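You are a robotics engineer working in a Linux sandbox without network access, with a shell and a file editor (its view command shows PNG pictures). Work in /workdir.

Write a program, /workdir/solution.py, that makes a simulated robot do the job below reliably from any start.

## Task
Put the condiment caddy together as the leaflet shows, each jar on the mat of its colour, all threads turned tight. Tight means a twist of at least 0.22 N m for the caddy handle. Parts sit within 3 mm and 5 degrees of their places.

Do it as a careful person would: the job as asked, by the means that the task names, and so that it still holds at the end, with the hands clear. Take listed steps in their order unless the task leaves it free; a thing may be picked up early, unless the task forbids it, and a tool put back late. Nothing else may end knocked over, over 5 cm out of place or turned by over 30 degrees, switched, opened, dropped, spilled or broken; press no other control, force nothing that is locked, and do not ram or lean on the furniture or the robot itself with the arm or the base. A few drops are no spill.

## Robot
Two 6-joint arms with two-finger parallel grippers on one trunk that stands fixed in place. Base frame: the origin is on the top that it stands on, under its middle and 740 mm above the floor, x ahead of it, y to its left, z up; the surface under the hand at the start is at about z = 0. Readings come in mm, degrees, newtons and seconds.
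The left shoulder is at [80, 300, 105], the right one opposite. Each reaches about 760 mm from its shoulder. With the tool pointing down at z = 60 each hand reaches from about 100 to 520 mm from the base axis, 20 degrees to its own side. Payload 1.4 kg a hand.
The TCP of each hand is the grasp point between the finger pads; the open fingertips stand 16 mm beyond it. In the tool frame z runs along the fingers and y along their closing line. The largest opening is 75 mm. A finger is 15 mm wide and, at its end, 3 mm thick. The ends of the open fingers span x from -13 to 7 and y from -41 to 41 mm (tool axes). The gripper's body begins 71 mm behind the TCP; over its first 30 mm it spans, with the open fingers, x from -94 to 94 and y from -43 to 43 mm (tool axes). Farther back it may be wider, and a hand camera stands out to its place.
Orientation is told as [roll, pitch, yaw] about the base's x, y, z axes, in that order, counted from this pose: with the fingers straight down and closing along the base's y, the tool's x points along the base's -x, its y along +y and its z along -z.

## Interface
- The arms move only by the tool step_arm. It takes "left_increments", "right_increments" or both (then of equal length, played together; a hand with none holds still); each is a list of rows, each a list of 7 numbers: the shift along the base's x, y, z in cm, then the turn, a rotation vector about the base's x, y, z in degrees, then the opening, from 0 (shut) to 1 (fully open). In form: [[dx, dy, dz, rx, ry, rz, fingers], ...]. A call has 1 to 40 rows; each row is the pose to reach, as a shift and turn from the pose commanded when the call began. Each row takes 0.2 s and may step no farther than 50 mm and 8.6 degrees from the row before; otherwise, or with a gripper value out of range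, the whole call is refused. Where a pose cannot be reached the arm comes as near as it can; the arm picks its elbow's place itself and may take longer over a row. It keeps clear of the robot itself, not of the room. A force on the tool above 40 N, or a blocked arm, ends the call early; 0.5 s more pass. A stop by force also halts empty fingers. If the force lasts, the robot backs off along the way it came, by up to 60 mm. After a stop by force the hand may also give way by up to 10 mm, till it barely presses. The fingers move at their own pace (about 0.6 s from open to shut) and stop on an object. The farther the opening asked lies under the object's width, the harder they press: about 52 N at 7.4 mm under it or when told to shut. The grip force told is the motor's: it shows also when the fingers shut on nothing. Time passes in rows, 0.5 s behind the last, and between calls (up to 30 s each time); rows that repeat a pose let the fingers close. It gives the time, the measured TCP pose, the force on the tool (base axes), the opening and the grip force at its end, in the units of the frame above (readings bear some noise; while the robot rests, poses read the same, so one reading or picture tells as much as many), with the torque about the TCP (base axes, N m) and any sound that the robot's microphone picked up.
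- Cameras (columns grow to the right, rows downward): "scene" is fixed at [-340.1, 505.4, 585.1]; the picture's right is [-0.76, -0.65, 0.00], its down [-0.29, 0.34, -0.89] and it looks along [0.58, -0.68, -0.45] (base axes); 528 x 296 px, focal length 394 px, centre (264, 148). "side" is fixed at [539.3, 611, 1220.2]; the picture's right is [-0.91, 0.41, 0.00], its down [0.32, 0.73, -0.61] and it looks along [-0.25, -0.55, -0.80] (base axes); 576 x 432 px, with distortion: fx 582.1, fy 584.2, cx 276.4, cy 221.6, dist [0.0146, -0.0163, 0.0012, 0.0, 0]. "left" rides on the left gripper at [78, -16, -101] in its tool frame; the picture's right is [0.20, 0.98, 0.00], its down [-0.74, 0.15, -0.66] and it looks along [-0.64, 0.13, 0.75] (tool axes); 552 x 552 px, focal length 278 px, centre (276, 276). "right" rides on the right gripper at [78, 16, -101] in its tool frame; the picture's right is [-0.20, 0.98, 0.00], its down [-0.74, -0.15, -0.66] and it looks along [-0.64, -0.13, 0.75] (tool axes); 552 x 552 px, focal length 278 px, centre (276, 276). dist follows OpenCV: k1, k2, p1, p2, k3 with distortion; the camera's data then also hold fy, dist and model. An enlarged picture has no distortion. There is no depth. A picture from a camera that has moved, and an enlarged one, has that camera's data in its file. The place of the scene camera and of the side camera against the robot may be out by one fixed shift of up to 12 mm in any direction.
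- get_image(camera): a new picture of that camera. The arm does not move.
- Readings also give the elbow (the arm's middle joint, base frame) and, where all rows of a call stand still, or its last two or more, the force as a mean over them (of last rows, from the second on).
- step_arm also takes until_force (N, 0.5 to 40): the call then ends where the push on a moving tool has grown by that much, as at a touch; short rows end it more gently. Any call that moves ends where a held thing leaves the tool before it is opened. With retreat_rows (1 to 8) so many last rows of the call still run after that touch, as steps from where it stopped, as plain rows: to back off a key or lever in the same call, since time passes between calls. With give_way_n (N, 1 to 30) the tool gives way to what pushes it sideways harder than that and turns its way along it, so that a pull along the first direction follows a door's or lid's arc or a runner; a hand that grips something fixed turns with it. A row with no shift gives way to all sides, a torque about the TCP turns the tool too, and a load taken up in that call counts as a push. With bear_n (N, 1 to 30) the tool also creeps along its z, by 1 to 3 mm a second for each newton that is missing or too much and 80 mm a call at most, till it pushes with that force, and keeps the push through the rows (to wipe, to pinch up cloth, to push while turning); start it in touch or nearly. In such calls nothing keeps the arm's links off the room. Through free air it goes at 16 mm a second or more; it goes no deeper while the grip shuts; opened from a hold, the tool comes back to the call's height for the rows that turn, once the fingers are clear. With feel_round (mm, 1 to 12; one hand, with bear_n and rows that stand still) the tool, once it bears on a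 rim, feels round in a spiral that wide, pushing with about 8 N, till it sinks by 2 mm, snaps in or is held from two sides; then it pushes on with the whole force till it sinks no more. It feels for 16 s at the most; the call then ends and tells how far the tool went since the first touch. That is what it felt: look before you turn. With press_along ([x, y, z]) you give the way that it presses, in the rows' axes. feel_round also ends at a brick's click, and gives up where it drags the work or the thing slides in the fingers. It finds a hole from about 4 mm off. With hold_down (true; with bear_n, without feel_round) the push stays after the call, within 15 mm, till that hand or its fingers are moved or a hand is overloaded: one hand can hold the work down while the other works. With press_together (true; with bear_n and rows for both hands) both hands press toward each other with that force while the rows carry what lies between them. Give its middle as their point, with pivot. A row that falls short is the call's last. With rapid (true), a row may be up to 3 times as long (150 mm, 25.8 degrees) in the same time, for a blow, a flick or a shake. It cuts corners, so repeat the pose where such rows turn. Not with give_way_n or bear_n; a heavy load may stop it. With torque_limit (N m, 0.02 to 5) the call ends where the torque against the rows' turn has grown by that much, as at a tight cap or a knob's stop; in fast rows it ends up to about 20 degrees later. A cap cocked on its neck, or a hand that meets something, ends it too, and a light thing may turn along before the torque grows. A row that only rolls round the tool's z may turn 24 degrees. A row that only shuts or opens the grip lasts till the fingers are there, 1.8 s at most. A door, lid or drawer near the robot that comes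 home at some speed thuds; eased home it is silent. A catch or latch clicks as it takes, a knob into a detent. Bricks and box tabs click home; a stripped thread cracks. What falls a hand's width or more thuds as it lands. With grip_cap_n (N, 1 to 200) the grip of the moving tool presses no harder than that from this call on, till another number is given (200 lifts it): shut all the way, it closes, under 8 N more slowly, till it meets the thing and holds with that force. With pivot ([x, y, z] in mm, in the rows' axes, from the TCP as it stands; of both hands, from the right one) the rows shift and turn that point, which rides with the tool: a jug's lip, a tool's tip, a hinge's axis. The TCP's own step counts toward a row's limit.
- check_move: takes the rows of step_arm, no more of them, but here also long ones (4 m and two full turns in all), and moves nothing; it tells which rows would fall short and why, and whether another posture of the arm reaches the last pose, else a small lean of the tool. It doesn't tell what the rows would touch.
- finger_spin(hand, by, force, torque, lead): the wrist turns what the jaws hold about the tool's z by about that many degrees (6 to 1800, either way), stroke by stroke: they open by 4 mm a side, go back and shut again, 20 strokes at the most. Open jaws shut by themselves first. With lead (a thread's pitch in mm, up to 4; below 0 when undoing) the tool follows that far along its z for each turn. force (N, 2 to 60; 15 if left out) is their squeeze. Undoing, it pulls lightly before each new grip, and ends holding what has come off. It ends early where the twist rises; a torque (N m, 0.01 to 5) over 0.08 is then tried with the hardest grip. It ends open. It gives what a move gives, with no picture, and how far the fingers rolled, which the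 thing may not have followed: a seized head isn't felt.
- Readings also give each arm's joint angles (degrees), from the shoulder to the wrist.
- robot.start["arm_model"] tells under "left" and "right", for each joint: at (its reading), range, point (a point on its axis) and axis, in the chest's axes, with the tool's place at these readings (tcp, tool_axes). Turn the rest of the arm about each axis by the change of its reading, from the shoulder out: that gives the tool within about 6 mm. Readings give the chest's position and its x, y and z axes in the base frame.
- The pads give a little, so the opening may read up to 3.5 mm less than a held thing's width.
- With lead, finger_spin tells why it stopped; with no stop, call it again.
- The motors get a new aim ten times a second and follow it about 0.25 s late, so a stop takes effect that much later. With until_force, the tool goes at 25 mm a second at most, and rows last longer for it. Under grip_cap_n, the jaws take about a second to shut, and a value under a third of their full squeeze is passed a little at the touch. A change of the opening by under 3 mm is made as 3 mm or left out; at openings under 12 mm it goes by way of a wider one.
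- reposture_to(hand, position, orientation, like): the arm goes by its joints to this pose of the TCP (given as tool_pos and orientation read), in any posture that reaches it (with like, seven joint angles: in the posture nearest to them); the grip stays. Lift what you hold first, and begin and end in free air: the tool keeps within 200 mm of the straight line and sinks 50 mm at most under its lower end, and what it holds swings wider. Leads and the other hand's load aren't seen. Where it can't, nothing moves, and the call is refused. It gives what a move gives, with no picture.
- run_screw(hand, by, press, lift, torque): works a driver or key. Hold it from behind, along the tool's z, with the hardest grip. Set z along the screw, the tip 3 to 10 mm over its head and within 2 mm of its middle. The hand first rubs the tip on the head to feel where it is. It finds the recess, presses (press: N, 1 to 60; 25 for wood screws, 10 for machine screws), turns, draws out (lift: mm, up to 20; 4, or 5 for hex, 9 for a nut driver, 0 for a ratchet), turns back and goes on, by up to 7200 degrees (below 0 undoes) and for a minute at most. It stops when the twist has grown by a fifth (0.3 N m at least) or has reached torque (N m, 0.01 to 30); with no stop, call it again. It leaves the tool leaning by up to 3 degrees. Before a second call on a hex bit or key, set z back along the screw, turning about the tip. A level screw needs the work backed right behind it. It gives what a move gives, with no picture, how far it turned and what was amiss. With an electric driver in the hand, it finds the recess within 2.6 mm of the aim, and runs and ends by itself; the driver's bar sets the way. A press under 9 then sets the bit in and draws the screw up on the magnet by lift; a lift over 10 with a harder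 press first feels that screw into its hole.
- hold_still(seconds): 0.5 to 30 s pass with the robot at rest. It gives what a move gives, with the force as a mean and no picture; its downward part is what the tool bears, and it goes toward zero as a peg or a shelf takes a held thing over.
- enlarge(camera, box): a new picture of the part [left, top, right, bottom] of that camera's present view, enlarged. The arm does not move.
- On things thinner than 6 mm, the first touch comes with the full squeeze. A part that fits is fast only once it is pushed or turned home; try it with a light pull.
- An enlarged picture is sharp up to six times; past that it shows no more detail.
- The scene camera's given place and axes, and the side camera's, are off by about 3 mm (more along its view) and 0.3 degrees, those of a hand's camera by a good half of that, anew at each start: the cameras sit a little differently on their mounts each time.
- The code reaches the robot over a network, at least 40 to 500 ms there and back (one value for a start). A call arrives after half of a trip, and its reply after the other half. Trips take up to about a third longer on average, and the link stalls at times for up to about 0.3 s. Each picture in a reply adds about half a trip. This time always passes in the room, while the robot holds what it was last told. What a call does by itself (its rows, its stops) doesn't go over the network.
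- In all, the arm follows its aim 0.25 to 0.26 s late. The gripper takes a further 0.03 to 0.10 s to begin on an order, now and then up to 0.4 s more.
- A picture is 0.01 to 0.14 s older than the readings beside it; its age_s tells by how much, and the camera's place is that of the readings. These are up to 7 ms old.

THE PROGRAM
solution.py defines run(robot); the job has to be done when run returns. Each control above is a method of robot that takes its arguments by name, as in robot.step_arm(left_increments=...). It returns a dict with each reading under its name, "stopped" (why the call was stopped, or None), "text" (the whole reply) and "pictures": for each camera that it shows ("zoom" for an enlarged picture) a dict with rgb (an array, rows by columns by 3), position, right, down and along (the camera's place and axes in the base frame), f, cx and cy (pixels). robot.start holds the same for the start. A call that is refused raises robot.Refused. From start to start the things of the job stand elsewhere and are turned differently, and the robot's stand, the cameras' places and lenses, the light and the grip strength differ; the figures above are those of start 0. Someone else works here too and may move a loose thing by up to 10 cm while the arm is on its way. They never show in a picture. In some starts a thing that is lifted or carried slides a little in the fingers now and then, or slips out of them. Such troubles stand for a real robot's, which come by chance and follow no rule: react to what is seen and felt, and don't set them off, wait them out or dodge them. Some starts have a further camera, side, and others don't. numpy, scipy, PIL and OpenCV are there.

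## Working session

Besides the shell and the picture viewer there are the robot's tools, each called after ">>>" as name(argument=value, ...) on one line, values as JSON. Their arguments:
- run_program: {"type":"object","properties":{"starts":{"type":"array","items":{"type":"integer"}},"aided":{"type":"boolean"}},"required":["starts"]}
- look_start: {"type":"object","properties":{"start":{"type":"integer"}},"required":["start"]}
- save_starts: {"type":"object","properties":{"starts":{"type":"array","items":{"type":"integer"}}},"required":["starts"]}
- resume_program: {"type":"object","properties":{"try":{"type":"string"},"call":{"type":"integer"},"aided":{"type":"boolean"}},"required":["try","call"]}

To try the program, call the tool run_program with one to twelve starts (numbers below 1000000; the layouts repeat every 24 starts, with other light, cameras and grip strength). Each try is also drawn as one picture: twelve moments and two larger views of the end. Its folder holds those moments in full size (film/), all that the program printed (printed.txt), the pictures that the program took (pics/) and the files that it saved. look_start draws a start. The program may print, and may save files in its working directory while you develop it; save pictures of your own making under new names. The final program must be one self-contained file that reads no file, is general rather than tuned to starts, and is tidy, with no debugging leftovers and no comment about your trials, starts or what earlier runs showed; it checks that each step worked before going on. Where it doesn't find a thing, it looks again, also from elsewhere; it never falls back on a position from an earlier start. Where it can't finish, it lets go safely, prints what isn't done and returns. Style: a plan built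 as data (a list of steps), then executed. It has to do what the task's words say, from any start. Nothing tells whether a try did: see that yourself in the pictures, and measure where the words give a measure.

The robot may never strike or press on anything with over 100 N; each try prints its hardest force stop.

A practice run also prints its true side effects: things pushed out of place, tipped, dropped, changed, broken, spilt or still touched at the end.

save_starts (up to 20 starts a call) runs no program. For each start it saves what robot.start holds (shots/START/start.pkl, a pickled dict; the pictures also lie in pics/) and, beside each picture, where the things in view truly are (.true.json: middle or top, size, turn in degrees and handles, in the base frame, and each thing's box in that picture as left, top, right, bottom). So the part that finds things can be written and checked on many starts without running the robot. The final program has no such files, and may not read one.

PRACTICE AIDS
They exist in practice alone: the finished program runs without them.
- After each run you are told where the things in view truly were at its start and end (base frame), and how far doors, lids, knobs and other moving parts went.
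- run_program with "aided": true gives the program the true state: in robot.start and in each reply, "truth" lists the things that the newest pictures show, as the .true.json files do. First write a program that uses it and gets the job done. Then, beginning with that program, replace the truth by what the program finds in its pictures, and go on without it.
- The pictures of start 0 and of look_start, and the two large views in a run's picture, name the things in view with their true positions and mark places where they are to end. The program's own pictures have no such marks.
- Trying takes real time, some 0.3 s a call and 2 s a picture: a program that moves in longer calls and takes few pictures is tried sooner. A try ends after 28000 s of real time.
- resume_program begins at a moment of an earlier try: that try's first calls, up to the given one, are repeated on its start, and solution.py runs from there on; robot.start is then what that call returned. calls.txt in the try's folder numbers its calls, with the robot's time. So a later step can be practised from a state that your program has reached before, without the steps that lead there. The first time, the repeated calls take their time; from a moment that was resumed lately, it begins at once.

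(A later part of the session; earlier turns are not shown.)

```bash
cd /workdir; cat src/g_bench.py
```

```text
# ---------------------------------------------------------------- knowing where everything is

SURVEY = [(-65, 1), (-30, 1), (5, 1), (40, 1), (75, 1), (60, -1), (25, -1), (-10, -1), (-45, -1), (-75, -1)]
SURVEY_SHIFTS = (0, -12, 12)
CAMERA, SIGHT = np.array([78, 0, -101]), np.array([-0.35, 0, 0.93])
ALL_ROUND = [(245, 0, 12), (240, 60, 8), (230, 105, 0), (280, 0, 30), (240, -60, 8), (230, -105, 0)]
CLOSE = [(240, 70, 5), (240, 0, 10), (240, -70, 5)]
WIDE = [(330, 95, 5), (330, 0, 0), (330, -95, 5), (330, -95, -20)]
STOCK = {LEAFLET: 1, PLATE: 1, RACK: 1, SPOON: 4, HANDLE: 1, LID: 4, **dict.fromkeys(JARS.values(), 1), PILLAR: 4}
FLOORS = (0, 12, BASE_TOP, 40, PLATE_SEAT + PLATE_TOP)
CLEARER = 0.1
STEADY = np.array([0.1, 0.6, 0.1, 0.7, 0.08, 3])
SLID = np.array([0.1, 0.6, 3, 0.7, 0.08, 3])
SWUNG = np.array([0.8, 0.6, 3, 0.7, 3, 3])


def parked(arm):
    return np.array([85.0 * arm.side, 25, 45, 84, 0, 0])


class Bench:
    """The two arms and the things on the table.  `caddy` lists the base and the parts that are on it."""

    def __init__(self, robot):
        self.arms = [Arm(robot, name) for name in SIDES]
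        self.things = []
        self.caddy = []
        self.survey_shifts = itertools.cycle(SURVEY_SHIFTS)

    def other(self, arm):
        return self.arms[1 - self.arms.index(arm)]

    def others(self, thing):
        return [each for each in self.things if each is not thing]

    def loose(self):
        held = [arm.load for arm in self.arms]
        return [thing for thing in self.things if thing not in self.caddy + held and thing.kind is not LEAFLET]

    def missing(self, kind):
        return STOCK[kind] - sum(thing.kind is kind for thing in self.things)

    def space(self, arm):
        return Space(arm, self.others(arm.load), self.other(arm), self.other(arm).q)

    def go(self, arm, posture):
        if posture is None:
            raise Trouble(f"the {arm.name} arm cannot reach its goal")
        for _ in range(3):
            arm.sweep(route(self.space(arm), posture), 30 if arm.load else 45)
            if not arm.fell_short:
                break
        if math.dist(arm.tool[:3, 3], arm.tool_at(posture)[:3, 3]) > 25:
            raise Trouble(f"the {arm.name} arm has been held back")

    def park(self, arm):
        if np.abs(arm.q - parked(arm)).max() > 3:
            self.go(arm, parked(arm))

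    # ------------------------------------------------------------ taking pictures

    def survey(self):
        """Pictures of the whole table from high above it, each time from slightly different places."""
        views, shift_by = [], next(self.survey_shifts)
        for arm in self.arms:
            self.park(self.other(arm))
            arm.opening = 0
            postures = [np.array([swing + shift_by, 5, 75, 84, 25 * way, -100.0 * way]) * [arm.side, 1, 1, 1, arm.side, arm.side]
                        for swing, way in SURVEY]
            self.go(arm, postures[0])
            views.append(arm.look())
            for posture in postures[1:]:
                arm.sweep([posture], 45)
                views.append(arm.look())
        return views

    def glances(self, place, stances, arm=None):
        """Pictures of a place at some ranges, yaws and tilts; more slanted or a little beyond it where need be."""
        arm = arm or self.arms[int(place[1] < 0)]
        self.park(self.other(arm))
        arm.opening = 0
        space, views = self.space(arm), []
        outward = standing(*place, heading(place - arm_root(arm.side)))
        for span, yaw, tilt in stances:
            tool = tool_pose(0 * Z, yaw, tilt) @ shift(-CAMERA - span * SIGHT)
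            for beyond, slant in itertools.product((0, 50, 100, 150), range(0, 46, 5)):
                posture = arm.solve(outward @ shift(beyond * X) @ turn(Y, -slant) @ tool, 2)
                if posture is not None and space.clearance(posture, 0)[0] > 20:
                    self.go(arm, posture)
                    views.append(arm.look())
                    break
        return views

    # ------------------------------------------------------------ finding things

    def get_bearings(self):
        """Find the base and the tall things round it, calibrate both arms on the base from close by, and take stock."""
        def settle_base():
            self.caddy = [Thing(BASE, calibrate(self.arms, records))]
            self.things = list(self.caddy)
            for view in views:
                view.camera = view.camera_with(view.arm.errors)
            return self.caddy[0].pose

        for arm in self.arms:
            arm.opening = 0
            arm.rise(120)
            arm.sweep([parked(arm)])
        views, records = [], []
        for _ in SURVEY_SHIFTS:
            views = self.survey()
            records += [base_record(view, found) for view in views for found in [base_in(view)] if found]
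            if len(records) >= 2:
                break
        else:
            raise Trouble("the base is nowhere to be seen")
        base = settle_base()
        self.add_missing(views, [LEAFLET, RACK, SPOON])
        for arm in self.arms[::-1]:
            close = self.glances(carried(base, BASE_TOP * Z), ALL_ROUND, arm)
            records += [base_record(view, found) for view in close for found in [base_in(view, base)] if found]
            views += close
        settle_base()
        self.take_stock(views)

    def shown(self, views, thing, fixed=False):
        """How well pictures show a thing near its pose, which they correct unless it is fixed; 1 if it is out of sight."""
        others = self.others(thing)
        views = best_views(views, thing, others, 3)
        seen = thing if fixed else Thing(thing.kind, fit(views, thing, others, leeway(thing)).pose)
        quality = max((fit([view], seen, others, np.minimum(leeway(thing), 2), (3, 2)).quality for view in views), default=1)
        if quality > thing.kind.faint:
            self.move(thing, seen.pose)
        return quality

    def guesses(self, views, kind, hints):
        """Where a missing thing may be: on the table or in the rack and, if there are hints, there or on other things."""
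        floors, levels, count = FLOORS if hints else [0], list(kind.rests), 4
        if kind in JARS.values():
            floors, levels, count = floors[::2], levels if hints else levels[:1], 12
        found = [Thing(kind, hint.pose) for hint in hints if hint.kind is kind]
        found += [Thing(kind, rack.pose @ hole) for rack in self.things if rack.kind is RACK and kind is SPOON
                  for hole in RACK_HOLES]
        for floor, level in itertools.product(floors, levels):
            seen = (Thing(kind, pose) for pose in sightings(views, kind, level, self.things, floor))
            free = (thing for thing in seen if plausible(thing, self.things, 13))
            found += itertools.islice(free, count if floor else 6 + self.missing(kind))
        return found

    def add_best(self, ranked):
        """Add the best candidate whose place is free.  Returns it with its mark and its rivals, in a list."""
        ranked[:] = [pair for pair in ranked if not overlapping(pair[1], self.things)]
        self.things += [thing for _, thing in ranked[:1]]
        return [(mark, thing, ranked) for mark, thing in ranked[:1]]

    def add_missing(self, views, kinds, hints=()):
        added = []
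        for kind in filter(self.missing, kinds):
            ranked = candidates(views, self.guesses(views, kind, hints), self.things, bool(hints))
            for _ in range(self.missing(kind)):
                added += self.add_best(ranked)
        return added

    def look_for(self, views, hints):
        """Forget the things that have gone from their places, and add missing ones that show clearly, at once or
        from close by.  Returns the doubtful ones with their marks."""
        gone = [thing for thing in self.loose() if self.shown(views, thing) < POSSIBLE]
        self.things = [thing for thing in self.things if thing not in gone]
        added, doubtful = self.add_missing(views, STOCK, hints), []
        for mark, thing, ranked in added:
            if thing.kind is LEAFLET or not hints and mark > thing.kind.sure:
                continue
            rivals = [thing] + [each for _, each in ranked if each is not thing and overlapping(each, [thing])][:2]
            close = self.glances(thing.middle(), CLOSE)
            self.things.remove(thing)
            mark, found = (candidates(views + close, rivals, self.things, bool(hints)) or [(0, thing)])[0]
            if mark > thing.kind.sure:
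                self.things.append(found)
            else:
                doubtful.append((mark, found))
                ranked[:] = [pair for pair in ranked if not overlapping(pair[1], [thing])]
                added += self.add_best(ranked)
        return doubtful

    def take_stock(self, views, hints=()):
        """Look for what is missing in some pictures, then on the whole table; in the end the likeliest has to do."""
        doubtful = self.look_for(views, hints)
        if any(map(self.missing, STOCK)):
            doubtful += self.look_for(self.survey(), hints)
        for mark, thing in sorted(doubtful, key=lambda pair: -pair[0]):
            if self.missing(thing.kind) and mark > POSSIBLE and not overlapping(thing, self.things):
                self.things.append(thing)

    def find_caddy(self, views):
        """Make sure of the caddy's place, and follow it if it has been pushed away."""
        top = self.guide(self.caddy[0])
        if self.shown(views, top) > top.kind.faint + CLEARER:
            return
        others, yaw = [thing for thing in self.things if thing not in self.caddy], heading(top.pose[:3, 0])
        for pose in itertools.islice(sightings(views, top.kind, min(top.kind.rests), others, top.pose[2, 3]), 3):
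            found = fit(views, Thing(top.kind, pose), others, reaches=(8, 5, 3, 2))
            if found.quality > top.kind.faint + CLEARER:
                yaw += wrapped(heading(found.pose[:3, 0]) - yaw, top.kind.spin)
                return self.move(top, standing(*found.pose[:3, 3], yaw))

    def search(self, doubted, goal):
        """Find some things anew, starting where they were and where they were to go, and see what they have knocked off."""
        hints, places = [*doubted, goal], []
        for hint in hints:
            if all(apart(hint.pose, place) > 120 for place in places):
                places.append(hint.pose)
        views = [view for place in places for view in self.glances(place[:3, 3] * (1, 1, 0) + 25 * Z, WIDE)]
        self.things = [thing for thing in self.things if thing not in doubted]
        self.find_caddy(views)
        self.take_stock(views, hints)
        exposed = (LID, SPOON) if self.guide(self.caddy[0]).kind is PLATE else (PILLAR,)
        knocked = [part for part in self.caddy if part.kind in exposed and self.shown(views, part, True) < part.kind.faint]
        if knocked:
            self.caddy = [part for part in self.caddy if part not in knocked]
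            self.things = [thing for thing in self.things if thing not in knocked]
            self.take_stock(views, knocked)

    # ------------------------------------------------------------ keeping track of them

    def guide(self, support):
        """The part by which a support is best seen: the ring plate, once that covers the base."""
        return next((thing for thing in self.caddy if thing.kind is PLATE and support in self.caddy), support)

    def move(self, thing, pose):
        """Note a new pose of a thing.  The caddy moves as a whole, and the rack with its spoons."""
        group = self.caddy if thing in self.caddy else [thing]
        if thing.kind is RACK:
            group += [spoon for spoon in filter(in_hole, self.loose()) if apart(spoon.pose, thing.pose) < 105]
        change = pose @ inverse(thing.pose)
        for each in group:
            each.pose = change @ each.pose

    def refresh(self, view, thing, span=10):
        """Correct a thing's pose by a picture."""
        spans = dict.fromkeys(("roll", "pitch") if in_hole(thing) else ("x", "y"), range(-span, span + 1))
        result = refit(view, thing, self.others(thing), leeway(thing), shift(thing.pose[:3, 3]), [spans])
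        if result.quality < thing.kind.faint:
            raise Trouble(f"the {thing.kind.name} is not where it should be")
        self.move(thing, result.pose)

    def follow(self, view, support):
        """Correct a support's pose, if a picture shows enough of it."""
        guide = self.guide(support)
        if len(view.outline(guide, self.others(guide)).points) >= 25:
            self.refresh(view, guide)

    def locate(self, view, thing, span=10):
        """Correct a loose thing's pose; first that of the rack, if it stands in it."""
        for rack in self.things:
            if rack.kind is RACK and in_hole(thing) and apart(thing.pose, rack.pose) < 105:
                self.follow(view, rack)
        self.refresh(view, thing, span)

    def refresh_hold(self, view, jolted):
        """See whether the thing in the hand has slid, or swung if it is heavy or has been jolted."""
        arm = view.arm
        if arm.width < EMPTY:
            raise Trouble(f"the {arm.load.kind.name} has slipped out of the hand")
        tool = arm.tool
        frame = standing(*tool[:3, 3], heading(tool[:3, 1]) - 90)
        swings = np.arange(-15, 15.1, 1.5)
        spread, scans = SLID, [dict(z=range(-27, 8))]
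        if jolted or arm.load.kind in (PLATE, HANDLE):
            spread, scans = SWUNG, [dict(z=range(-27, 8), pitch=swings)]
        if arm.load.kind is PLATE:
            scans.insert(0, dict(z=range(-12, 4, 3), pitch=swings[7:14], yaw=swings))
        others = self.others(arm.load)
        steady = fit([view], arm.load, others, STEADY, (3, 2), frame)
        moved = refit(view, arm.load, others, spread, frame, scans)
        result = moved if moved.quality > steady.quality + 0.08 else steady
        if result.quality > POSSIBLE:
            arm.hold, arm.load.pose = inverse(tool) @ result.pose, result.pose
```

```bash
cd /workdir; cat src/h_job.py
```

```text
# ---------------------------------------------------------------- the work

ANY_TILT = (0, 10, 20, 30, 40, 50)
EASY, DETOUR, HOPELESS = 7.0, 3.0, 15.0
PRESS, TOO_DEEP = 3.0, 9.0
TRIES = 20
TIGHTENING, THREAD = 0.55, 4.5
WOBBLES = [(0, 0, 0), (-2.5, 0, 1.5), (2.5, 0, -1.5), (-5, 0, 0), (5, 0, 0), (0, 2.5, 0), (0, -2.5, 0)]


@dataclass
class Step:
    """Put a part on its seat on the base.  Going in, it passes rims at these heights above the seat."""
    text: str
    kind: Kind
    seat: np.ndarray
    rims: tuple
    tilts: tuple = ANY_TILT
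    then: object = None


class Crank:
    """A hand's strokes round the upright axis of a seat.  Angles count from where the hand was at first."""

    def __init__(self, space, seat):
        self.arm = arm = space.arm
        self.origin, self.centre = arm.tool, seat.pose[:3, 3]
        self.opening = arm.width + SPARE_OPENING + 5
        self.low, self.high = free_arc(space, self.origin, self.centre, self.opening)

    @property
    def angle(self):
        return wrapped(heading(self.arm.tool[:3, 1]) - heading(self.origin[:3, 1]))

    def tool_at(self, angle, height):
        return swung(raised(self.origin, height - self.origin[2, 3]), self.centre, angle)

    def swing(self, angle, height=None, **options):
        height = self.arm.tool[2, 3] if height is None else height
        poses = [self.tool_at(each, height) for each in np.linspace(self.angle, angle, 9)[1:]]
        return self.arm.sweep(self.arm.through(poses), **options)

    def regrip(self, angle, lower=0.0):
        """Let go, swing to an angle and take hold again."""
        arm, height = self.arm, self.origin[2, 3] - lower
        thing, arm.load = arm.load, None
        arm.grip(self.opening)
        self.swing(angle, height)
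        arm.settle(self.tool_at(angle, height), 2.0)
        arm.grip(0)
        arm.load, arm.hold = thing, inverse(arm.tool) @ thing.pose


class Job(Bench):

    def __init__(self, robot):
        super().__init__(robot)
        self.carry = None
        self.placed = {}
        self.tries = collections.Counter()

    def undone(self):
        return [step for step in PLAN if self.placed.get(step.text) not in self.caddy]

    # ------------------------------------------------------------ choosing

    def easiest(self, things, seat, tilts, bound=math.inf, stand_in=None):
        """The easiest way to bring one of some things to a seat."""
        best = Carry(math.inf)
        for thing, arm in itertools.product(things, self.arms):
            space = Space(arm, self.others(stand_in or thing), self.other(arm), parked(self.other(arm)))
            carry = best_carry(space, thing, seat, tilts, min(bound, best.cost))
            best = carry if carry.cost < best.cost else best
        return best

    def clearings(self, thing, radius, near):
        """Free places on the table, the handiest first."""
        obstacles = Obstacles(self.others(thing) + BODY)
        rated, chosen = [], []
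        for place in [tuple(near), *itertools.product(range(150, 421, 30), range(-360, 361, 30))]:
            room = obstacles.distance(np.array([(*place, 5.0), (*place, 60)]), radius + 90) - radius
            if room > 20:
                rated.append((math.dist(place, near) + 6000 / room, place))
        for _, place in sorted(rated):
            if len(chosen) < 8 and all(math.dist(place, each) > 80 for each in chosen):
                chosen.append(place)
        return chosen

    def spots(self, thing, near):
        """Free seats where a thing can stand for a while."""
        if thing.kind is not SPOON:
            return [Seat(None, shift(x, y, 0)) for x, y in self.clearings(thing, 135 if thing.kind is PLATE else 25, near)]
        others = self.others(thing)
        seats = [Seat(rack, hole, (RACK_TOP - hole[2, 3],)) for rack in others if rack.kind is RACK for hole in RACK_HOLES]
        return [seat for seat in seats if all(apart(seat.pose, other.pose) > 15 for other in filter(in_hole, others))]

    def rearranging(self, thing):
        """A carry that lays a thing down where there is room to stand it up; a lid so that it tips back on its plug."""
        best = Carry(math.inf)
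        slope = 55 if thing.kind is LID else 90
        level = Thing(thing.kind, turn(unit(np.cross(Z, thing.pose[:3, 2])), slope - lean(thing.pose)) @ thing.pose)
        centred = shift(*-level.middle()[:2], -level.underside()) @ level.pose
        for (x, y), yaw in itertools.product(self.clearings(thing, 60, (300, thing.pose[1, 3] / 2))[:3], range(0, 360, 45)):
            seat = Seat(None, standing(x, y, 0, yaw) @ centred, spin=thing.kind.spin)
            carry = self.easiest([thing], seat, ANY_TILT, best.cost)
            best = carry if carry.arm else best
        return best

    def making_room(self, places, wanted):
        """A carry that takes another part out of the way of some places."""
        def nearness(thing):
            return Obstacles([thing]).distance(np.array(places), 90)

        for thing in sorted((each for each in self.loose() if each.kind not in (wanted, RACK)), key=nearness):
            if nearness(thing) < 90:
                carries = [self.easiest([thing], spot, ANY_TILT) for spot in self.spots(thing, thing.pose[:2, 3])
                           if min(math.dist(spot.pose[:3, 3], place) for place in places) > 150]
                if any(carry.arm for carry in carries):
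                    return min(carries, key=lambda carry: carry.cost)
        return Carry(math.inf)

    def choose(self, step, seat):
        """The next carry for a step: to the seat itself, or to a spot from where that is easier."""
        things = [thing for thing in self.loose() if thing.kind is step.kind]
        if not things:
            raise Trouble(f"no {step.kind.name} is seen")
        onto_base = inverse(seat.support.pose)
        things = [thing for thing in things if np.abs(carried(onto_base, thing.middle())[:2]).max() < 100] or things
        best = self.easiest([thing for thing in things if thing.upright() or step.tilts is ANY_TILT], seat, step.tilts)
        bound = best.cost - DETOUR
        for thing in things if best.cost > EASY else []:
            for spot in self.spots(thing, (thing.pose[:2, 3] + seat.pose[:2, 3]) / 2):
                carry = self.easiest([thing], spot, ANY_TILT, bound)
                if carry.arm:
                    onward = self.easiest([Thing(step.kind, carry.seat.pose)], seat, step.tilts, bound - carry.cost, thing)
                    if onward.arm:
                        best, bound = carry, carry.cost + onward.cost
        for thing in things:
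            if best.cost > HOPELESS and not thing.upright():
                best = min(best, self.rearranging(thing), key=lambda carry: carry.cost)
        best = best if best.arm else self.making_room([thing.middle() for thing in things] + [seat.pose[:3, 3]], step.kind)
        if not best.arm:
            raise Trouble(f"no hand can bring a {step.kind.name} to its place")
        return best

    # ------------------------------------------------------------ handling

    def take(self, carry):
        arm, thing = carry.arm, carry.thing
        thing.pose = carry.take
        sink = 0.0 if thing.upright() else SINK

        def grasp(height=0.0):
            return raised(thing.pose @ inverse(carry.hold), height)

        self.park(self.other(arm))
        arm.opening = opening_for(carry.width)
        self.go(arm, arm.solve_leaning(grasp(TAKE_RISE + 30)))
        self.locate(arm.look(), thing)
        arm.glide([grasp(TAKE_RISE + 15), grasp(TAKE_RISE)])
        if arm.lower(grasp(), sink) > SHORT + 1:
            raise Trouble(f"the fingers do not get round the {thing.kind.name}")
        with contextlib.suppress(Trouble):
            self.locate(arm.look(), thing, 4)
        arm.settle(grasp(-sink), 1.5)
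        arm.grip(0)
        if thing.kind is SPOON and carry.width == SPOON.width and abs(arm.width - BOWL_DEPTH) < 2:
            self.note_flat_bowl(carry)
        elif not -5 < arm.width - carry.width < 5:
            arm.grip(opening_for(carry.width))
            raise Trouble(f"the grip on the {thing.kind.name} failed")
        arm.load, arm.hold = thing, inverse(arm.tool) @ thing.pose
        arm.hold[1, 3] -= carried(arm.hold, inverse(arm.hold)[2, 3] * Z)[1]

    def note_flat_bowl(self, carry):
        """A spoon's bowl has turned flat between the pads: see which way, and turn its seat to match."""
        views, spoon = [carry.arm.look()], carry.thing
        quarter = max((turn(Z, 90), turn(Z, -90)),
                      key=lambda T: fit(views, Thing(SPOON, spoon.pose @ T), self.others(spoon), SWUNG).quality)
        spoon.pose, carry.seat.local = spoon.pose @ quarter, carry.seat.local @ quarter

    def lift(self, arm):
        width, up = arm.width, arm.load.pose[:3, 2] if arm.load.upright() else Z
        arm.slide(shift(TAKE_RISE * up) @ arm.tool, 8)
        self.refresh_hold(arm.look(), not arm.load.upright())
        if arm.width < width - 5:
            raise Trouble(f"the {arm.load.kind.name} has slid out of its grip")

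    def aim(self, arm, seat, jolted=False):
        view = arm.look()
        self.refresh_hold(view, jolted)
        if seat.support:
            self.follow(view, seat.support)

    def put(self, arm, seat):
        """Bring the thing in the hand down on a seat.  Where it lands on a rim, try again a little to the side."""
        thing, rim, wobble = arm.load, seat.rims[0], WOBBLES[0]

        def goal(height):
            tool = raised(seat.pose @ inverse(arm.hold), height)
            aside = turn(Z, heading(tool[:3, 1]) - 90)[:3, :2] @ wobble[:2]
            return stepped(tool, np.r_[aside, 0, 0, wobble[2]])

        self.go(arm, arm.solve_leaning(goal(rim + 24)))
        self.aim(arm, seat)
        for wobble in WOBBLES:
            arm.slide(goal(rim + 8), 6)
            arm.settle(goal(rim + 8), 2.5)
            self.aim(arm, seat, any(wobble) and thing.kind is not SPOON)
            arm.slide(goal(rim + 3), 6)
            arm.settle(goal(rim + 3), 1.0)
            stages = [each - 6 for each in seat.rims if 12 < each <= rim] + [0]
            if all(-TOO_DEEP < arm.lower(goal(stage), PRESS) < SHORT for stage in stages) or not seat.support:
                return
            height = thing.pose[2, 3] - seat.pose[2, 3]
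            rim = min((each for each in seat.rims if each > height - 8), default=seat.rims[0])
        raise Trouble(f"the {thing.kind.name} does not go in")

    def let_go(self, arm, thing, seat):
        arm.load = None
        thing.pose = seat.pose @ turn(Z, heading((inverse(seat.pose) @ thing.pose)[:, 0]))
        arm.grip(arm.width + 1 + SPARE_OPENING)
        arm.rise(60)

    def check(self, arm, thing, seat):
        """See that a thing has stayed where it was put."""
        view = arm.look()
        if seat.support and thing.kind is not PLATE:
            self.follow(view, seat.support)
        self.refresh(view, thing, 4)
        if seat.support and not seat.bears(thing):
            raise Trouble(f"the {thing.kind.name} is off its seat")

    def empty(self, arm):
        """Get clear of whatever the hand has met, and set down what it still holds: upright, or else as it hangs."""
        thing = arm.load
        if thing and arm.width > EMPTY and thing.underside() < ROD_TOP and arm.held_down():
            arm.load = None
            arm.grip(arm.width + 1 + SPARE_OPENING)
        arm.rise(40)
        if arm.load and arm.width < EMPTY:
            self.things.remove(thing)
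            arm.load = None
        if not arm.load:
            return
        space, here = self.space(arm), thing.pose[:2, 3]
        seats = self.spots(thing, here) + [Seat(None, shift(*(place - here), -thing.underside()) @ thing.pose)
                                           for place in self.clearings(thing, 60, here)]
        for seat in seats:
            cost, seat = best_seating(space, arm.hold, arm.width + 1, seat)
            if cost < math.inf and arm.width > EMPTY:
                with contextlib.suppress(Trouble):
                    self.put(arm, seat)
                    return self.let_go(arm, thing, seat)
        raise Trouble(f"the {thing.kind.name} could not be set down")

    # ------------------------------------------------------------ turning a part on its seat

    def twist(self, arm, seat):
        """Turn a spoon until it faces the same way as the base; its bowl can be gripped anew every quarter turn."""
        spoon, crank = arm.load, Crank(self.space(arm), seat)

        def amiss():
            return wrapped(heading(seat.support.pose[:3, 0]) - heading(spoon.pose[:3, 0]))

        for _ in range(5):
            if crank.low <= crank.angle + amiss() <= crank.high or crank.high - crank.low < 90:
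                break
            way = math.copysign(1, amiss())
            crank.swing(crank.high if way > 0 else crank.low)
            crank.regrip(crank.angle - 90 * way)
        for _ in range(2):
            if abs(amiss()) > 1.5:
                crank.swing(np.clip(crank.angle + amiss(), crank.low, crank.high))

    def screw(self, arm, seat):
        """Start the handle's thread, try it with a pull, and turn it until two strokes in a row end at the torque."""
        crank = Crank(self.space(arm), seat)
        if crank.high - crank.low < 40:
            raise Trouble("the hand has no room to turn the handle")
        for _ in range(3):
            arm.slide(crank.tool_at(crank.angle, crank.origin[2, 3] - 5), 3)
            crank.swing(crank.low)
            if arm.held_down():
                break
            crank.swing(crank.high)
        else:
            raise Trouble("the handle's thread does not catch")
        stops = 0
        for _ in range(7 * 360 // (crank.high - crank.low)):
            crank.regrip(crank.high, 3)
            if arm.width < HANDLE.width - 6:
                raise Trouble("the grip on the handle failed")
            stops = stops + 1 if crank.swing(crank.low, torque_limit=TIGHTENING) else 0
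            if stops == 2:
                seat.local = raised(seat.local, -THREAD)
                return
        raise Trouble("the handle does not get tight")

    # ------------------------------------------------------------ one step of the plan

    def attempt(self, step, seat):
        """Carry a part to its seat or nearer to it."""
        self.carry = None
        self.carry = carry = self.choose(step, seat)
        arm, thing, reached = carry.arm, carry.thing, carry.seat
        home = reached.support is seat.support
        self.take(carry)
        if not reached.bears(thing):
            self.lift(arm)
            self.put(arm, reached)
        if home and step.then:
            step.then(self, arm, reached)
        self.let_go(arm, thing, reached)
        self.check(arm, thing, reached)
        if home:
            self.caddy.append(thing)
            self.placed[step.text] = thing

    def recover(self, step, seat):
        """After a failed attempt: mark the poses that were tried, empty the hand and find out how things stand."""
        carry, doubted = self.carry, [thing for thing in self.loose() if thing.kind is step.kind]
        if carry:
            carry.arm.failures += [pose @ inverse(carry.hold) for pose in (carry.take, carry.seat.pose)]
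            self.empty(carry.arm)
            doubted = [carry.thing]
        self.search(doubted, Thing(step.kind, seat.pose))

    def do(self, step):
        """Work at a step until it is done, or until an earlier one is seen to have come undone."""
        seat = Seat(self.caddy[0], step.seat, step.rims, ROUND if step.then else step.kind.spin, bool(step.then))
        for arm in self.arms:
            arm.failures = []
        action, count = self.attempt, len(self.caddy)
        while len(self.caddy) == count:
            self.tries[step.text] += 1
            if self.tries[step.text] > TRIES:
                raise Trouble(f"{step.text} has been tried too often")
            try:
                action(step, seat)
                action = self.attempt
            except Trouble as trouble:
                print(f"{step.text}: {trouble}; looking again")
                action = self.recover

    def withdraw(self):
        """Set down whatever is still held, and bring both hands clear."""
        for arm in self.arms:
            for _ in range(3):
                with contextlib.suppress(Trouble):
                    if arm.load:
                        self.empty(arm)
                    self.park(arm)


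PLAN = [
    *[Step(f"pillar {n}", PILLAR, shift(x, y, BASE_TOP - 9), (9,)) for n, (x, y) in enumerate(SIDE_SOCKETS, 1)],
    Step("ring plate", PLATE, shift(0, 0, PLATE_SEAT), (ROD_TOP - PLATE_SEAT, 9)),
    *[Step(f"{name} jar", JARS[name], shift(x, y, BASE_TOP), (33,)) for name, ((x, y), _) in MATS.items()],
    *[Step(f"lid on the {name} jar", LID, shift(x, y, BASE_TOP + 63.5), (6.5,)) for name, ((x, y), _) in MATS.items()],
    *[Step(f"spoon {n}", SPOON, shift(x, y, BASE_TOP - 10), (43, 10), then=Job.twist)
      for n, (x, y) in enumerate(CORNER_SOCKETS, 1)],
    Step("handle", HANDLE, shift(0, 0, ROD_TOP - 8.5), (8.5,), (30,), Job.screw),
]


def run(robot):
    job = Job(robot)
    try:
        job.get_bearings()
        while job.undone():
            job.do(job.undone()[0])
        print("The caddy is put together.")
    except Trouble as trouble:
        print(f"Giving up: {trouble}.  Not done: " + ", ".join(step.text for step in job.undone()))
    job.withdraw()
```

```bash
cd /workdir; cat src/c_vision.py; cat dev/rec.py; cat build.sh dev/full.py
```

```text
# ---------------------------------------------------------------- pictures

def tone(rgb):
    """Brightness (played down) and two colour ratios, which shadows leave alone."""
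    red, green, blue = np.moveaxis(np.log(np.asarray(rgb, np.float32) + 5), -1, 0)
    return np.stack([0.25 * green, 1.5 * (red - green), green - blue], -1)


def evened(tones):
    """Take the light's strength and cast out of a picture, going by the bare table in it."""
    small = cv2.resize(tones, None, fx=0.125, fy=0.125, interpolation=cv2.INTER_AREA) - tone(TABLE)
    weights = np.exp(-np.square(small[..., 1:] / 0.1).sum(-1, keepdims=True))
    sums = np.dstack([small * weights, weights])
    sums = cv2.GaussianBlur(sums, (0, 0), 3) + 0.03 * sums.mean((0, 1))
    return tones - cv2.resize(sums[..., :3] / (sums[..., 3:] + 1e-4), tones.shape[1::-1])


def sample(image, pixels):
    """An image's values at a table of (column, row) places."""
    return cv2.remap(image, (pixels - 0.5).astype(np.float32), None, cv2.INTER_LINEAR, borderMode=cv2.BORDER_REPLICATE)


def trace(pieces, eye, rays):
    """For each ray the number of the first piece that it meets (-1: none), and how far off that is."""
    first, depth = np.full(len(rays), -1), np.full(len(rays), np.inf)
    for number, (pose, solid) in enumerate(pieces):
        met = solid.hit((eye - pose[:3, 3]) @ pose[:3, :3], rays @ pose[:3, :3])
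        first[met < depth] = number
        depth = np.minimum(depth, met)
    return first, depth


@dataclass
class Outline:
    """Points on a thing's edges (in its frame), their outward directions in a picture and the change of tone there."""
    points: np.ndarray
    normals: np.ndarray
    contrast: np.ndarray
    owners: np.ndarray
    share: float


class View:
    """A hand camera's picture, with the posture that it was taken in."""

    def __init__(self, arm, picture):
        self.arm, self.q = arm, arm.q
        axes, _, mirror = np.linalg.svd(np.array([picture["right"], picture["down"], picture["along"]], float).T)
        given = shift(picture["position"])
        given[:3, :3] = axes @ mirror
        self.mount = inverse(arm.reading) @ given
        self.focal, self.centre = picture["f"], np.array([picture["cx"], picture["cy"]])
        self.rgb = cv2.GaussianBlur(np.ascontiguousarray(picture["rgb"], np.uint8), (0, 0), 0.6)
        self.tone = evened(tone(cv2.GaussianBlur(self.rgb.astype(np.float32), (0, 0), 0.7)))
        self.clear = np.zeros(self.rgb.shape[:2], np.uint8)
        self.clear[4:-4, 4:-4] = 1
        self.camera = self.mount
        for solid in hand_solids(round(arm.width), arm.side)[:-1]:
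            hull = cv2.convexHull(self.pixels(solid.corners).astype(np.int32))
            cv2.fillConvexPoly(self.clear, hull, 0)
            cv2.polylines(self.clear, [hull], True, 0, 7)
        self.camera = self.camera_with(arm.errors)

    def camera_with(self, errors):
        return true_tool(self.arm.side, errors, self.q) @ self.mount @ nudge(errors[14:])

    def local(self, points):
        return (points - self.camera[:3, 3]) @ self.camera[:3, :3]

    def pixels(self, points):
        local = self.local(points)
        return self.centre + self.focal * local[..., :2] / np.maximum(local[..., 2:], 20)

    def rays(self, pixels):
        return unit(np.c_[(pixels - self.centre) / self.focal, np.ones(len(pixels))]) @ self.camera[:3, :3].T

    def shows(self, points):
        return (sample(self.clear, self.pixels(points)[None])[0] > 0) & (self.local(points)[:, 2] > 20)

    def outline(self, thing, others=(), spacing=3.0):
        """The edges of a thing that this picture should show."""
        pieces = [piece for each in (thing, *others) for piece in each.pieces() if piece[1].colour]
        points, normals, owners = [], [], []
        for number, solid in enumerate(solid for _, solid in thing.pieces() if solid.colour):
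            flat = self.pixels(carried(thing.pose, solid.corners)).astype(np.float32)
            loops = [(solid.corners[cv2.convexHull(flat, returnPoints=False)[:, 0]], 1)]
            loops += [(circle(radius, z, at), -1) for *at, radius in solid.bores for z in solid.corners[[0, -1], 2]]
            for loop, outward in loops:
                loop = np.r_[loop, loop[:1]]
                flat = self.pixels(carried(thing.pose, loop))
                runs = np.diff(flat, axis=0)
                way = np.r_[0, np.cumsum(np.linalg.norm(runs, axis=1) + 1e-6)]
                count = int(np.clip(way[-1] / spacing, 8, 100))
                marks = (np.arange(count) + 0.5) * way[-1] / count
                outward *= np.sign(cv2.contourArea(flat.astype(np.float32), True))
                points.append(np.array([np.interp(marks, way, column) for column in loop.T]).T)
                normals.append(unit(runs[np.searchsorted(way, marks) - 1])[:, ::-1] * (outward, -outward))
                owners += [number] * count
        points, normals = np.concatenate(points), np.concatenate(normals)
        places = carried(thing.pose, points)
        pixels, eye = self.pixels(places), self.camera[:3, 3]
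        inner, _ = trace(pieces, eye, self.rays(pixels - 0.7 * normals))
        outer, depth = trace(pieces, eye, self.rays(pixels + 1.5 * normals))
        tones = tone([solid.colour for _, solid in pieces] + [TABLE])
        contrast = tones[inner] - tones[outer]
        kept = ((inner == owners) & (depth > np.linalg.norm(places - eye, axis=1) - 5)
                & (np.linalg.norm(contrast, axis=1) > 0.12))
        shown = kept & self.shows(places)
        return Outline(points[shown], normals[shown], contrast[shown], inner[shown], shown.sum() / max(kept.sum(), 1))

    def response(self, outline, pixels, reach=1.5):
        """How well the change of tone at these places (..., point, 2) agrees with an outline's, from 0 to 1."""
        change = sample(self.tone, pixels - reach * outline.normals) - sample(self.tone, pixels + reach * outline.normals)
        along = (change * unit(outline.contrast)).sum(-1)
        return along / (np.abs(along) + 0.35 * np.linalg.norm(outline.contrast, axis=1))

    def edges(self, outline, pose, reach):
        """The edge nearest each point of an outline: where it is, and how clearly it shows."""
        pixels = self.pixels(carried(pose, outline.points))
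        offsets = np.arange(-reach, reach + 0.1, 0.5)
        response = self.response(outline, pixels + offsets[:, None, None] * outline.normals)
        best = np.argmax(response * (1 - 0.25 * (offsets[:, None] / reach) ** 2), axis=0)
        pixels = pixels + offsets[best, None] * outline.normals
        offsets = np.arange(-2, 2.1, 0.5)
        profile = sample(self.rgb, pixels + offsets[:, None, None] * outline.normals).astype(float)
        slope = np.maximum((np.diff(profile, axis=0) * unit(profile[-1] - profile[0])).sum(-1), 1e-3) ** 2
        pixels = pixels + ((offsets[1:] - 0.25) @ slope / slope.sum(0))[:, None] * outline.normals
        return pixels, np.clip((response.max(0) - 0.2) / 0.3, 0, 1)


# ---------------------------------------------------------------- fitting a thing to pictures

ON_TABLE = np.array([20, 20, 1.0, 0.3, 0.3, 10])
ASKEW = np.array([20, 20, 8, 12, 12, 10])
SPUN = np.array([1, 1, 0.3, 4, 4, 10])
ANYHOW = np.array([40, 40, 40, 6, 6, 10])
EDGE_ERROR, SWELL = 1.5, 0.7
FREEDOMS = ("x", "y", "z", "roll", "pitch", "yaw")


@dataclass
class Fit:
    pose: np.ndarray
    quality: float
    information: np.ndarray


def fit(views, thing, others=(), spread=ON_TABLE, reaches=(5, 3, 2), frame=None):
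    """Move a thing's model onto its edges.  It may differ by about `spread` from its pose, in the axes of `frame`.

    All edges together may lie about SWELL pixels outside the outline without that moving the model.
    """
    frame = shift(thing.pose[:3, 3]) if frame is None else frame
    pose = thing.pose
    prior = np.diag(1.0 / np.square(spread))
    if thing.kind.spin == ROUND:
        axis = pose[:3, 2] @ frame[:3, :3]
        prior[3:, 3:] += 100 * np.outer(axis, axis)
    swell = 0.0
    for reach in reaches:
        found = []
        for view in views:
            outline = view.outline(Thing(thing.kind, pose), others)
            if len(outline.points) >= 8:
                found.append((view, outline, *view.edges(outline, pose, reach)))
        if not found:
            return Fit(thing.pose, 0.0, prior)
        clearness = np.concatenate([each[3] for each in found])
        for scale in np.array([1, 0.7, 0.5, 0.4]) * reach:
            misses, slopes = map(np.concatenate, zip(*(edge_misses(*each[:3], pose, frame) for each in found)))
            weights = clearness / (1 + ((misses - swell) / scale) ** 2) ** 2 / EDGE_ERROR ** 2
            shares = weights / (weights.sum() + SWELL ** -2)
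            weighted = (slopes - shares @ slopes) * weights[:, None]
            information = weighted.T @ slopes + prior
            moved = as_six(inverse(frame) @ pose @ inverse(thing.pose) @ frame)
            step = np.linalg.solve(information, misses @ weighted - prior @ moved)
            swell = np.clip(shares @ (misses - slopes @ step), -SWELL, SWELL)
            pose = frame @ nudge(moved + step) @ inverse(frame) @ thing.pose
    return Fit(pose, float(np.mean(clearness * (np.abs(misses - swell) < 1.3))), information)


def edge_misses(view, outline, edges, pose, frame):
    """How far (px) the edges lie outside the outline, and how the outline follows a shift and turn in a frame."""
    places = carried(pose, outline.points)
    local = view.local(places)
    outward = np.c_[outline.normals, -(outline.normals * local[:, :2]).sum(1) / local[:, 2]]
    outward = view.focal * outward / local[:, 2:] @ view.camera[:3, :3].T @ frame[:3, :3]
    levers = carried(inverse(frame), places)
    return (((edges - view.pixels(places)) * outline.normals).sum(1),
            np.c_[outward, np.radians(np.cross(levers, outward))])


def moves_over(**spans):
    """All shifts and turns that some values for x, y, z, roll, pitch and yaw make up."""
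    return np.array(list(itertools.product(*(spans.get(name, [0]) for name in FREEDOMS))), float)


def scan(views, thing, others, frame, moves, reach=1.5):
    """How well a thing's outline agrees with pictures at best, and at which pose, among shifts and turns in a frame."""
    poses = frame @ np.array([nudge(move) for move in moves]) @ inverse(frame) @ thing.pose
    agreement = -3e-3 * np.linalg.norm(moves, axis=1)
    for view in views:
        outline = view.outline(thing, others, 4.0)
        if len(outline.points):
            places = outline.points @ poses[:, :3, :3].transpose(0, 2, 1) + poses[:, None, :3, 3]
            agreement += view.response(outline, view.pixels(places), reach).mean(1) / len(views)
    return agreement.max(), poses[agreement.argmax()]


def refit(view, thing, others, spread, frame, scans):
    """Fit a thing where it is thought to be, or farther off if one of some scans clearly shows it better there."""
    best = fit([view], thing, others, spread, (3, 2), frame)
    for spans in scans:
        if best.quality < 0.85:
            _, guess = scan([view], Thing(thing.kind, best.pose), others, frame, moves_over(**spans))
            far = fit([view], Thing(thing.kind, guess), others, spread, (3, 2), frame)
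            best = far if far.quality > best.quality + 0.12 else best
    return best


# ---------------------------------------------------------------- searching the table

TABLE_AREA = np.array([[-20.0, -860.0], [700.0, 860.0]])


def plan_view(views, level, cell, known):
    """The tones that the pictures show on a level plane, with the known things taken out; NaN where none shows it."""
    above = [carried(pose, solid.corners) for thing in known for pose, solid in thing.pieces()]
    above = [np.maximum(corners, (-np.inf, -np.inf, level)) for corners in above if corners[:, 2].max() > level - 2]
    xs, ys = (np.arange(low, high, cell) for low, high in TABLE_AREA.T)
    places = np.stack(np.meshgrid(xs, ys, [level], indexing="ij"), -1)[:, :, 0]
    layers = []
    for view in views:
        pixels, clear = view.pixels(places), view.clear.copy()
        for corners in above:
            if view.local(corners)[:, 2].max() > 20:
                cv2.fillConvexPoly(clear, cv2.convexHull(view.pixels(corners).astype(np.int32)), 0)
        steep = unit(view.camera[:3, 3] - places)[..., 2] > 0.55
        shown = (sample(clear, pixels) > 0) & steep & (view.local(places)[..., 2] > 20)
        layers.append(np.where(shown[..., None], sample(view.tone, pixels), np.nan))
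    layers = np.sort(layers, axis=0)
    count = np.isfinite(layers).sum(0, keepdims=True)
    plan = (np.take_along_axis(layers, (count - 1) // 2, 0) + np.take_along_axis(layers, count // 2, 0))[0] / 2
    for corners in above:
        cells = ((corners[:, :2] - TABLE_AREA[0]) / cell).round().astype(np.int32)
        cv2.fillConvexPoly(plan, cv2.convexHull(cells[:, ::-1]), tone(TABLE).tolist())
    return plan


@functools.lru_cache(None)
def stencils(kind, level, cell):
    """For each resting pose of a kind: where its colours, and the table around it, lie as seen from above."""
    size = max(np.linalg.norm(carried(kind.rests[level][0], solid.corners)[:, :2], axis=1).max() for solid in kind.solids)
    ticks = np.arange(-(size // cell) - 5, size // cell + 6) * cell
    rays = unit(np.array([(x, y, -2e4) for x in ticks for y in ticks]))
    result = []
    for rest in kind.rests[level]:
        pieces = [piece for piece in Thing(kind, rest).pieces() if piece[1].colour]
        first = trace(pieces, 2e4 * Z, rays)[0].reshape(len(ticks), -1)
        masks = {TABLE: cv2.dilate(np.float32(first >= 0), np.ones((9, 9))) * (first < 0)}
        for number, (_, solid) in enumerate(pieces):
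            masks[solid.colour] = masks.get(solid.colour, 0) + np.float32(first == number)
        masks = {colour: mask / math.sqrt(mask.sum()) for colour, mask in masks.items() if mask.sum() >= 6}
        total = sum(mask.sum() for mask in masks.values())
        result.append({colour: mask / total for colour, mask in masks.items()})
    return result


def sightings(views, kind, level, known, floor=0.0, least=0.3):
    """The poses that a kind of thing may have on a floor, as seen from above; the likeliest first."""
    cell = 6.0 if kind in (BASE, LEAFLET) else 3.0
    plan = plan_view(views, floor + level, cell, known)
    margin = len(stencils(kind, level, cell)[0][TABLE]) // 2
    size = [fft.next_fast_len(length + margin, True) for length in plan.shape[:2]]
    likeness = {}
    for colour in set().union(*stencils(kind, level, cell)) - {TABLE}:
        misfit = np.square(plan - tone(colour)).sum(-1) / max(np.square(tone(colour) - tone(TABLE)).sum(), 0.06)
        likeness[colour] = np.clip(1 - misfit, 0, 1)
    likeness[TABLE] = 0.6 * (1 - np.max(list(likeness.values()), axis=0))
    spectra = {colour: fft.rfft2(np.nan_to_num(each, nan=0.2), size) for colour, each in likeness.items()}
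    scores = np.array([fft.irfft2(sum(spectra[colour] * fft.rfft2(mask[::-1, ::-1], size) for colour, mask in masks.items()),
                                  size)[margin:, margin:] for masks in stencils(kind, level, cell)])
    best = scores.max(0)
    spacing = max(24, 0.5 * margin * cell)
    while best.max() > least:
        row, column = np.unravel_index(best.argmax(), best.shape)
        x, y = TABLE_AREA[0] + cell * np.array([row, column])
        yield shift(x, y, floor) @ kind.rests[level][scores[:, row, column].argmax()]
        cv2.circle(best, (int(column), int(row)), int(spacing / cell), 0, -1)


# ---- dev only
import pickle, time, traceback, os, sys
np.set_printoptions(precision=1, suppress=True, linewidth=170)
EV=[]; REC=[None]; JOB=[None]
def ev(*a, show=False):
    s=f'[{REC[0].n}] '+' '.join(str(x) for x in a); EV.append(s)
    if show: print(s)
KINDS={k.name:k for k in [BASE,PLATE,RACK,HANDLE,LID,PILLAR,SPOON,LEAFLET,*JARS.values()]}
SEENT=[]
def watch(truth):
    held=[a.load.pose[:2,3] for a in (JOB[0].arms if JOB[0] else []) if a.load]
    for t in truth or []:
        c=np.array(t['centre'],float)
        if not any(n==t['name'] and np.linalg.norm(c-p)<8 for n,p in SEENT):
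            if sum(n==t['name'] for n,p in SEENT)>=(4 if t['name'] in('brass pillar','jar lid','condiment spoon') else 1) and not any(np.linalg.norm(c[:2]-h)<45 for h in held): ev('TRUTHMOVE',t['name'],c,t.get('tilt'))
            SEENT.append((t['name'],c))
_ji=Job.__init__
def _j(s,r):
    _ji(s,r); JOB[0]=s
Job.__init__=_j
class Rec:
    def __init__(s, robot, n=0):
        s.r=robot; s.start=robot.start; s.Refused=robot.Refused; s.log={n:('start',{},robot.start)}; s.n=n; s.fits=[]; REC[0]=s; s.truth=robot.start.get('truth'); s.snaps={}; s.t=0; s.spent=0
    def __getattr__(s,name):
        def f(**k):
            s.n+=1; t=time.time()
            r=getattr(s.r,name)(**k); s.spent+=time.time()-t
            c=dict(r); c['pictures']={n:{**p,'rgb':cv2.imencode('.jpg',p['rgb'][:,:,::-1],[1,97,cv2.IMWRITE_JPEG_SAMPLING_FACTOR,cv2.IMWRITE_JPEG_SAMPLING_FACTOR_444])[1]} for n,p in r.get('pictures',{}).items()}
            watch(r.get('truth')); s.truth=r.get('truth') or s.truth; s.t=r.get('t',s.t)
            s.log[s.n]=(name,k,c); s.last=r
            if r.get('stopped') or 'sound' in r['text'] or 'reach' in r['text']: ev('NOTE',r.get('stopped'),[l for l in r['text'].split('\n') if not l.startswith(('left','right','chest','t:'))],show=bool(r.get('stopped')) and len(k)==1)
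            return r
        return f
    def dump(s):
        pickle.dump(s.log,open('rec.pkl','wb')); pickle.dump(s.fits,open('fits.pkl','wb')); pickle.dump(s.snaps,open('snaps.pkl','wb')); open('log.txt','w').write('\n'.join(EV)+'\n')
def snap(job,label):
    ix=lambda t: job.things.index(t) if t in job.things else None
    REC[0].snaps[REC[0].n]=pickle.dumps(dict(label=label,things=[(t.kind.name,t.pose) for t in job.things],caddy=[ix(t) for t in job.caddy],
        arms=[{**{k:v for k,v in a.__dict__.items() if k not in('robot','load')},'load':ix(a.load)} for a in job.arms]))
    ev('SNAP',label,'t=%.0f'%REC[0].t)
def restore(robot,run,n):
    d=pickle.loads(pickle.load(open(f'/workdir/runs/{run}/snaps.pkl','rb'))[n]); start=robot.start
    robot=Rec(robot,n); robot.start=pickle.load(open('/workdir/shots/0/start.pkl','rb')); job=Job(robot); JOB[0]=job
    job.things=[Thing(KINDS[k],p) for k,p in d['things']]; job.caddy=[job.things[i] for i in d['caddy']]; job.placed={p.text:t for t in job.caddy[1:] for p in PLAN if p.kind is t.kind and apart(t.pose,job.caddy[0].pose@p.seat)<10}
    for a,s in zip(job.arms,d['arms']):
        a.__dict__.update(s); a.errors=np.insert(a.errors,12,[0,0]) if len(a.errors)==18 else a.errors; a.load=None if s['load'] is None else job.things[s['load']]
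        if 'left_tool_pos' in start: a.read(start)
    return robot,job,d['label']
TN={'ring plate':'ring plate','pillar':'brass pillar','lid':'jar lid','spoon':'condiment spoon','base':'caddy base','red jar':'chilli flake jar','white jar':'sugar jar','brown jar':'fish sauce jar'}
def vs_truth(kind,pose):
    tr=[t for t in REC[0].truth or [] if t['name']==TN.get(kind.name)]
    if not tr: return ''
    c=carried(pose,np.concatenate([s.corners for s in kind.solids])); c=(c.min(0)+c.max(0))/2
    o=min(tr,key=lambda o:np.linalg.norm(c-o['centre'])); d=c-o['centre']
    return f"err {d} tilt {o['tilt']}"+(f" yaw {wrapped(heading(pose[:3,0])-o['yaw'],kind.spin):.0f}" if kind.spin!=ROUND else '') if np.linalg.norm(d)<40 else 'err ?'
_vi=View.__init__
def _view(s,arm,p):
    _vi(s,arm,p); s.n=REC[0].n; s.width=arm.width
View.__init__=_view
_refit=refit; QUIET=[True]
def refit(v,thing,others,spread,fr,spans):
    r=_refit(v,thing,others,spread,fr,spans); held=thing is v.arm.load
    REC[0].fits.append(dict(n=v.n,arm=v.arm.name,camera=v.camera,kind=thing.kind.name,prior=thing.pose,pose=r.pose,q=r.quality,held=held,tool=v.arm.tool_at(v.q),others=[(o.kind.name,o.pose) for o in others]))
    ev(f'  fit#{len(REC[0].fits)-1}',thing.kind.name,'held' if held else '','q%.2f'%r.quality,'moved',as_six(inverse(fr)@r.pose@inverse(thing.pose)@fr),'at',r.pose[:3,3],vs_truth(thing.kind,r.pose))
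    return r
_rh=Bench.refresh_hold
def _r(s,v,j):
    a=v.arm; h=a.hold; p=a.load.pose; _rh(s,v,j); EV[-1]+=' | '+('taken' if np.allclose(a.load.pose,REC[0].fits[-1]['pose']) else f'STEADY {step_between(p,a.load.pose)} '+vs_truth(a.load.kind,a.load.pose))
Bench.refresh_hold=_r
_play=Arm.play
def _p(s,joints,openings=None,**o):
    r=_play(s,joints,openings,**o)
    if not QUIET[0] or r:
        ev('   ',s.name[0],len(joints),'rows',o or '','at',s.tool[:3,3],'miss',step_between(s.tool_at(joints[-1]),s.tool),'F',s.force,'T',np.array(REC[0].last[s.name+'_wrist_torque'])*100,'w%.1f'%s.width,r or '')
    return r
Arm.play=_p
_choose=Job.choose
def _c(s,step,seat):
    c=_choose(s,step,seat); a=c.arm
    ev('CARRY',step.text,'' if c.thing.kind is step.kind else 'AWAY '+c.thing.kind.name,a.name[0],'%.1f'%c.cost,c.take[:2,3].round(),polar(a,c.take@inverse(c.hold))[[1,3,4,5]].round(),polar(a,c.seat.pose@inverse(c.hold))[[1,3,4,5]].round(),'' if c.seat.support is s.caddy[0] else f'spot {c.seat.pose[:2,3].round()}')
    return c
Job.choose=_c
_cand=candidates
def candidates(views,guesses,known,askew=False):
    t=time.process_time(); r=_cand(views,guesses,known,askew); out=[]; seen=[]
    for m,x in r:
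        if all(np.linalg.norm(x.middle()-p)>8 for p in seen) and len(out)<6: seen.append(x.middle()); out.append('%.2f%s l%d'%(m,x.middle().round().astype(int),lean(x.pose)))
    if guesses: ev('cand',guesses[0].kind.name,len(views),'v',len(guesses),'g %.0fs'%(time.process_time()-t),*out)
    return r
_lf=Bench.look_for
def _l(s,views,*a,**k):
    before=list(s.things); r=_lf(s,views,*a,**k); ev('stock',len(views),'views; missing',[k.name for k in STOCK if s.missing(k)],'gone',[t.kind.name for t in before if t not in s.things])
    for t in s.things:
        if t not in before: ev('   +',t.kind.name,t.middle(),round(heading(t.pose[:3,0])),round(lean(t.pose)),vs_truth(t.kind,t.pose))
    return r
Bench.look_for=_l
_sh=Bench.shown
def _s(s,views,t,fixed=False):
    r=_sh(s,views,t,fixed)
    if fixed or t in s.caddy: ev('shown',t.kind.name,t.pose[:3,3],'%.2f'%r)
    return r
Bench.shown=_s
_ti=Trouble.__init__
def _tr(s,*a):
    _ti(s,*a); ev('TROUBLE',*a)
Trouble.__init__=_tr
_do=Job.do
def _d(s,step):
    QUIET[0]=False; snap(s,step.text); return _do(s,step)
Job.do=_d
_ci=Crank.__init__
def _cr(s,*a):
    _ci(s,*a); ev('CRANK',s.low,s.high)
Crank.__init__=_cr
_put=Job.put
def _pt(s,arm,seat):
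    _put(s,arm,seat); snap(s,'put')
Job.put=_pt
def guarded(robot,f):
    t=time.time(); c=time.process_time()
    try: f()
    except Exception: ev(traceback.format_exc()[-(60 if "SystemError" in traceback.format_exc() else 500):],show=True)
    ev('END real %.0f calls %.0f cpu %.0f sim %.0f'%(time.time()-t,robot.spent,time.process_time()-c,robot.t),show=True); robot.dump()
#!/bin/bash
cd /workdir; cat src/*.py > solution.py; if [ -n "$1" ]; then cat dev/rec.py "$@" >> solution.py; fi; python3 -m py_compile solution.py
_run=run
def run(robot):
    robot=Rec(robot)
    guarded(robot,lambda:_run(robot))
```

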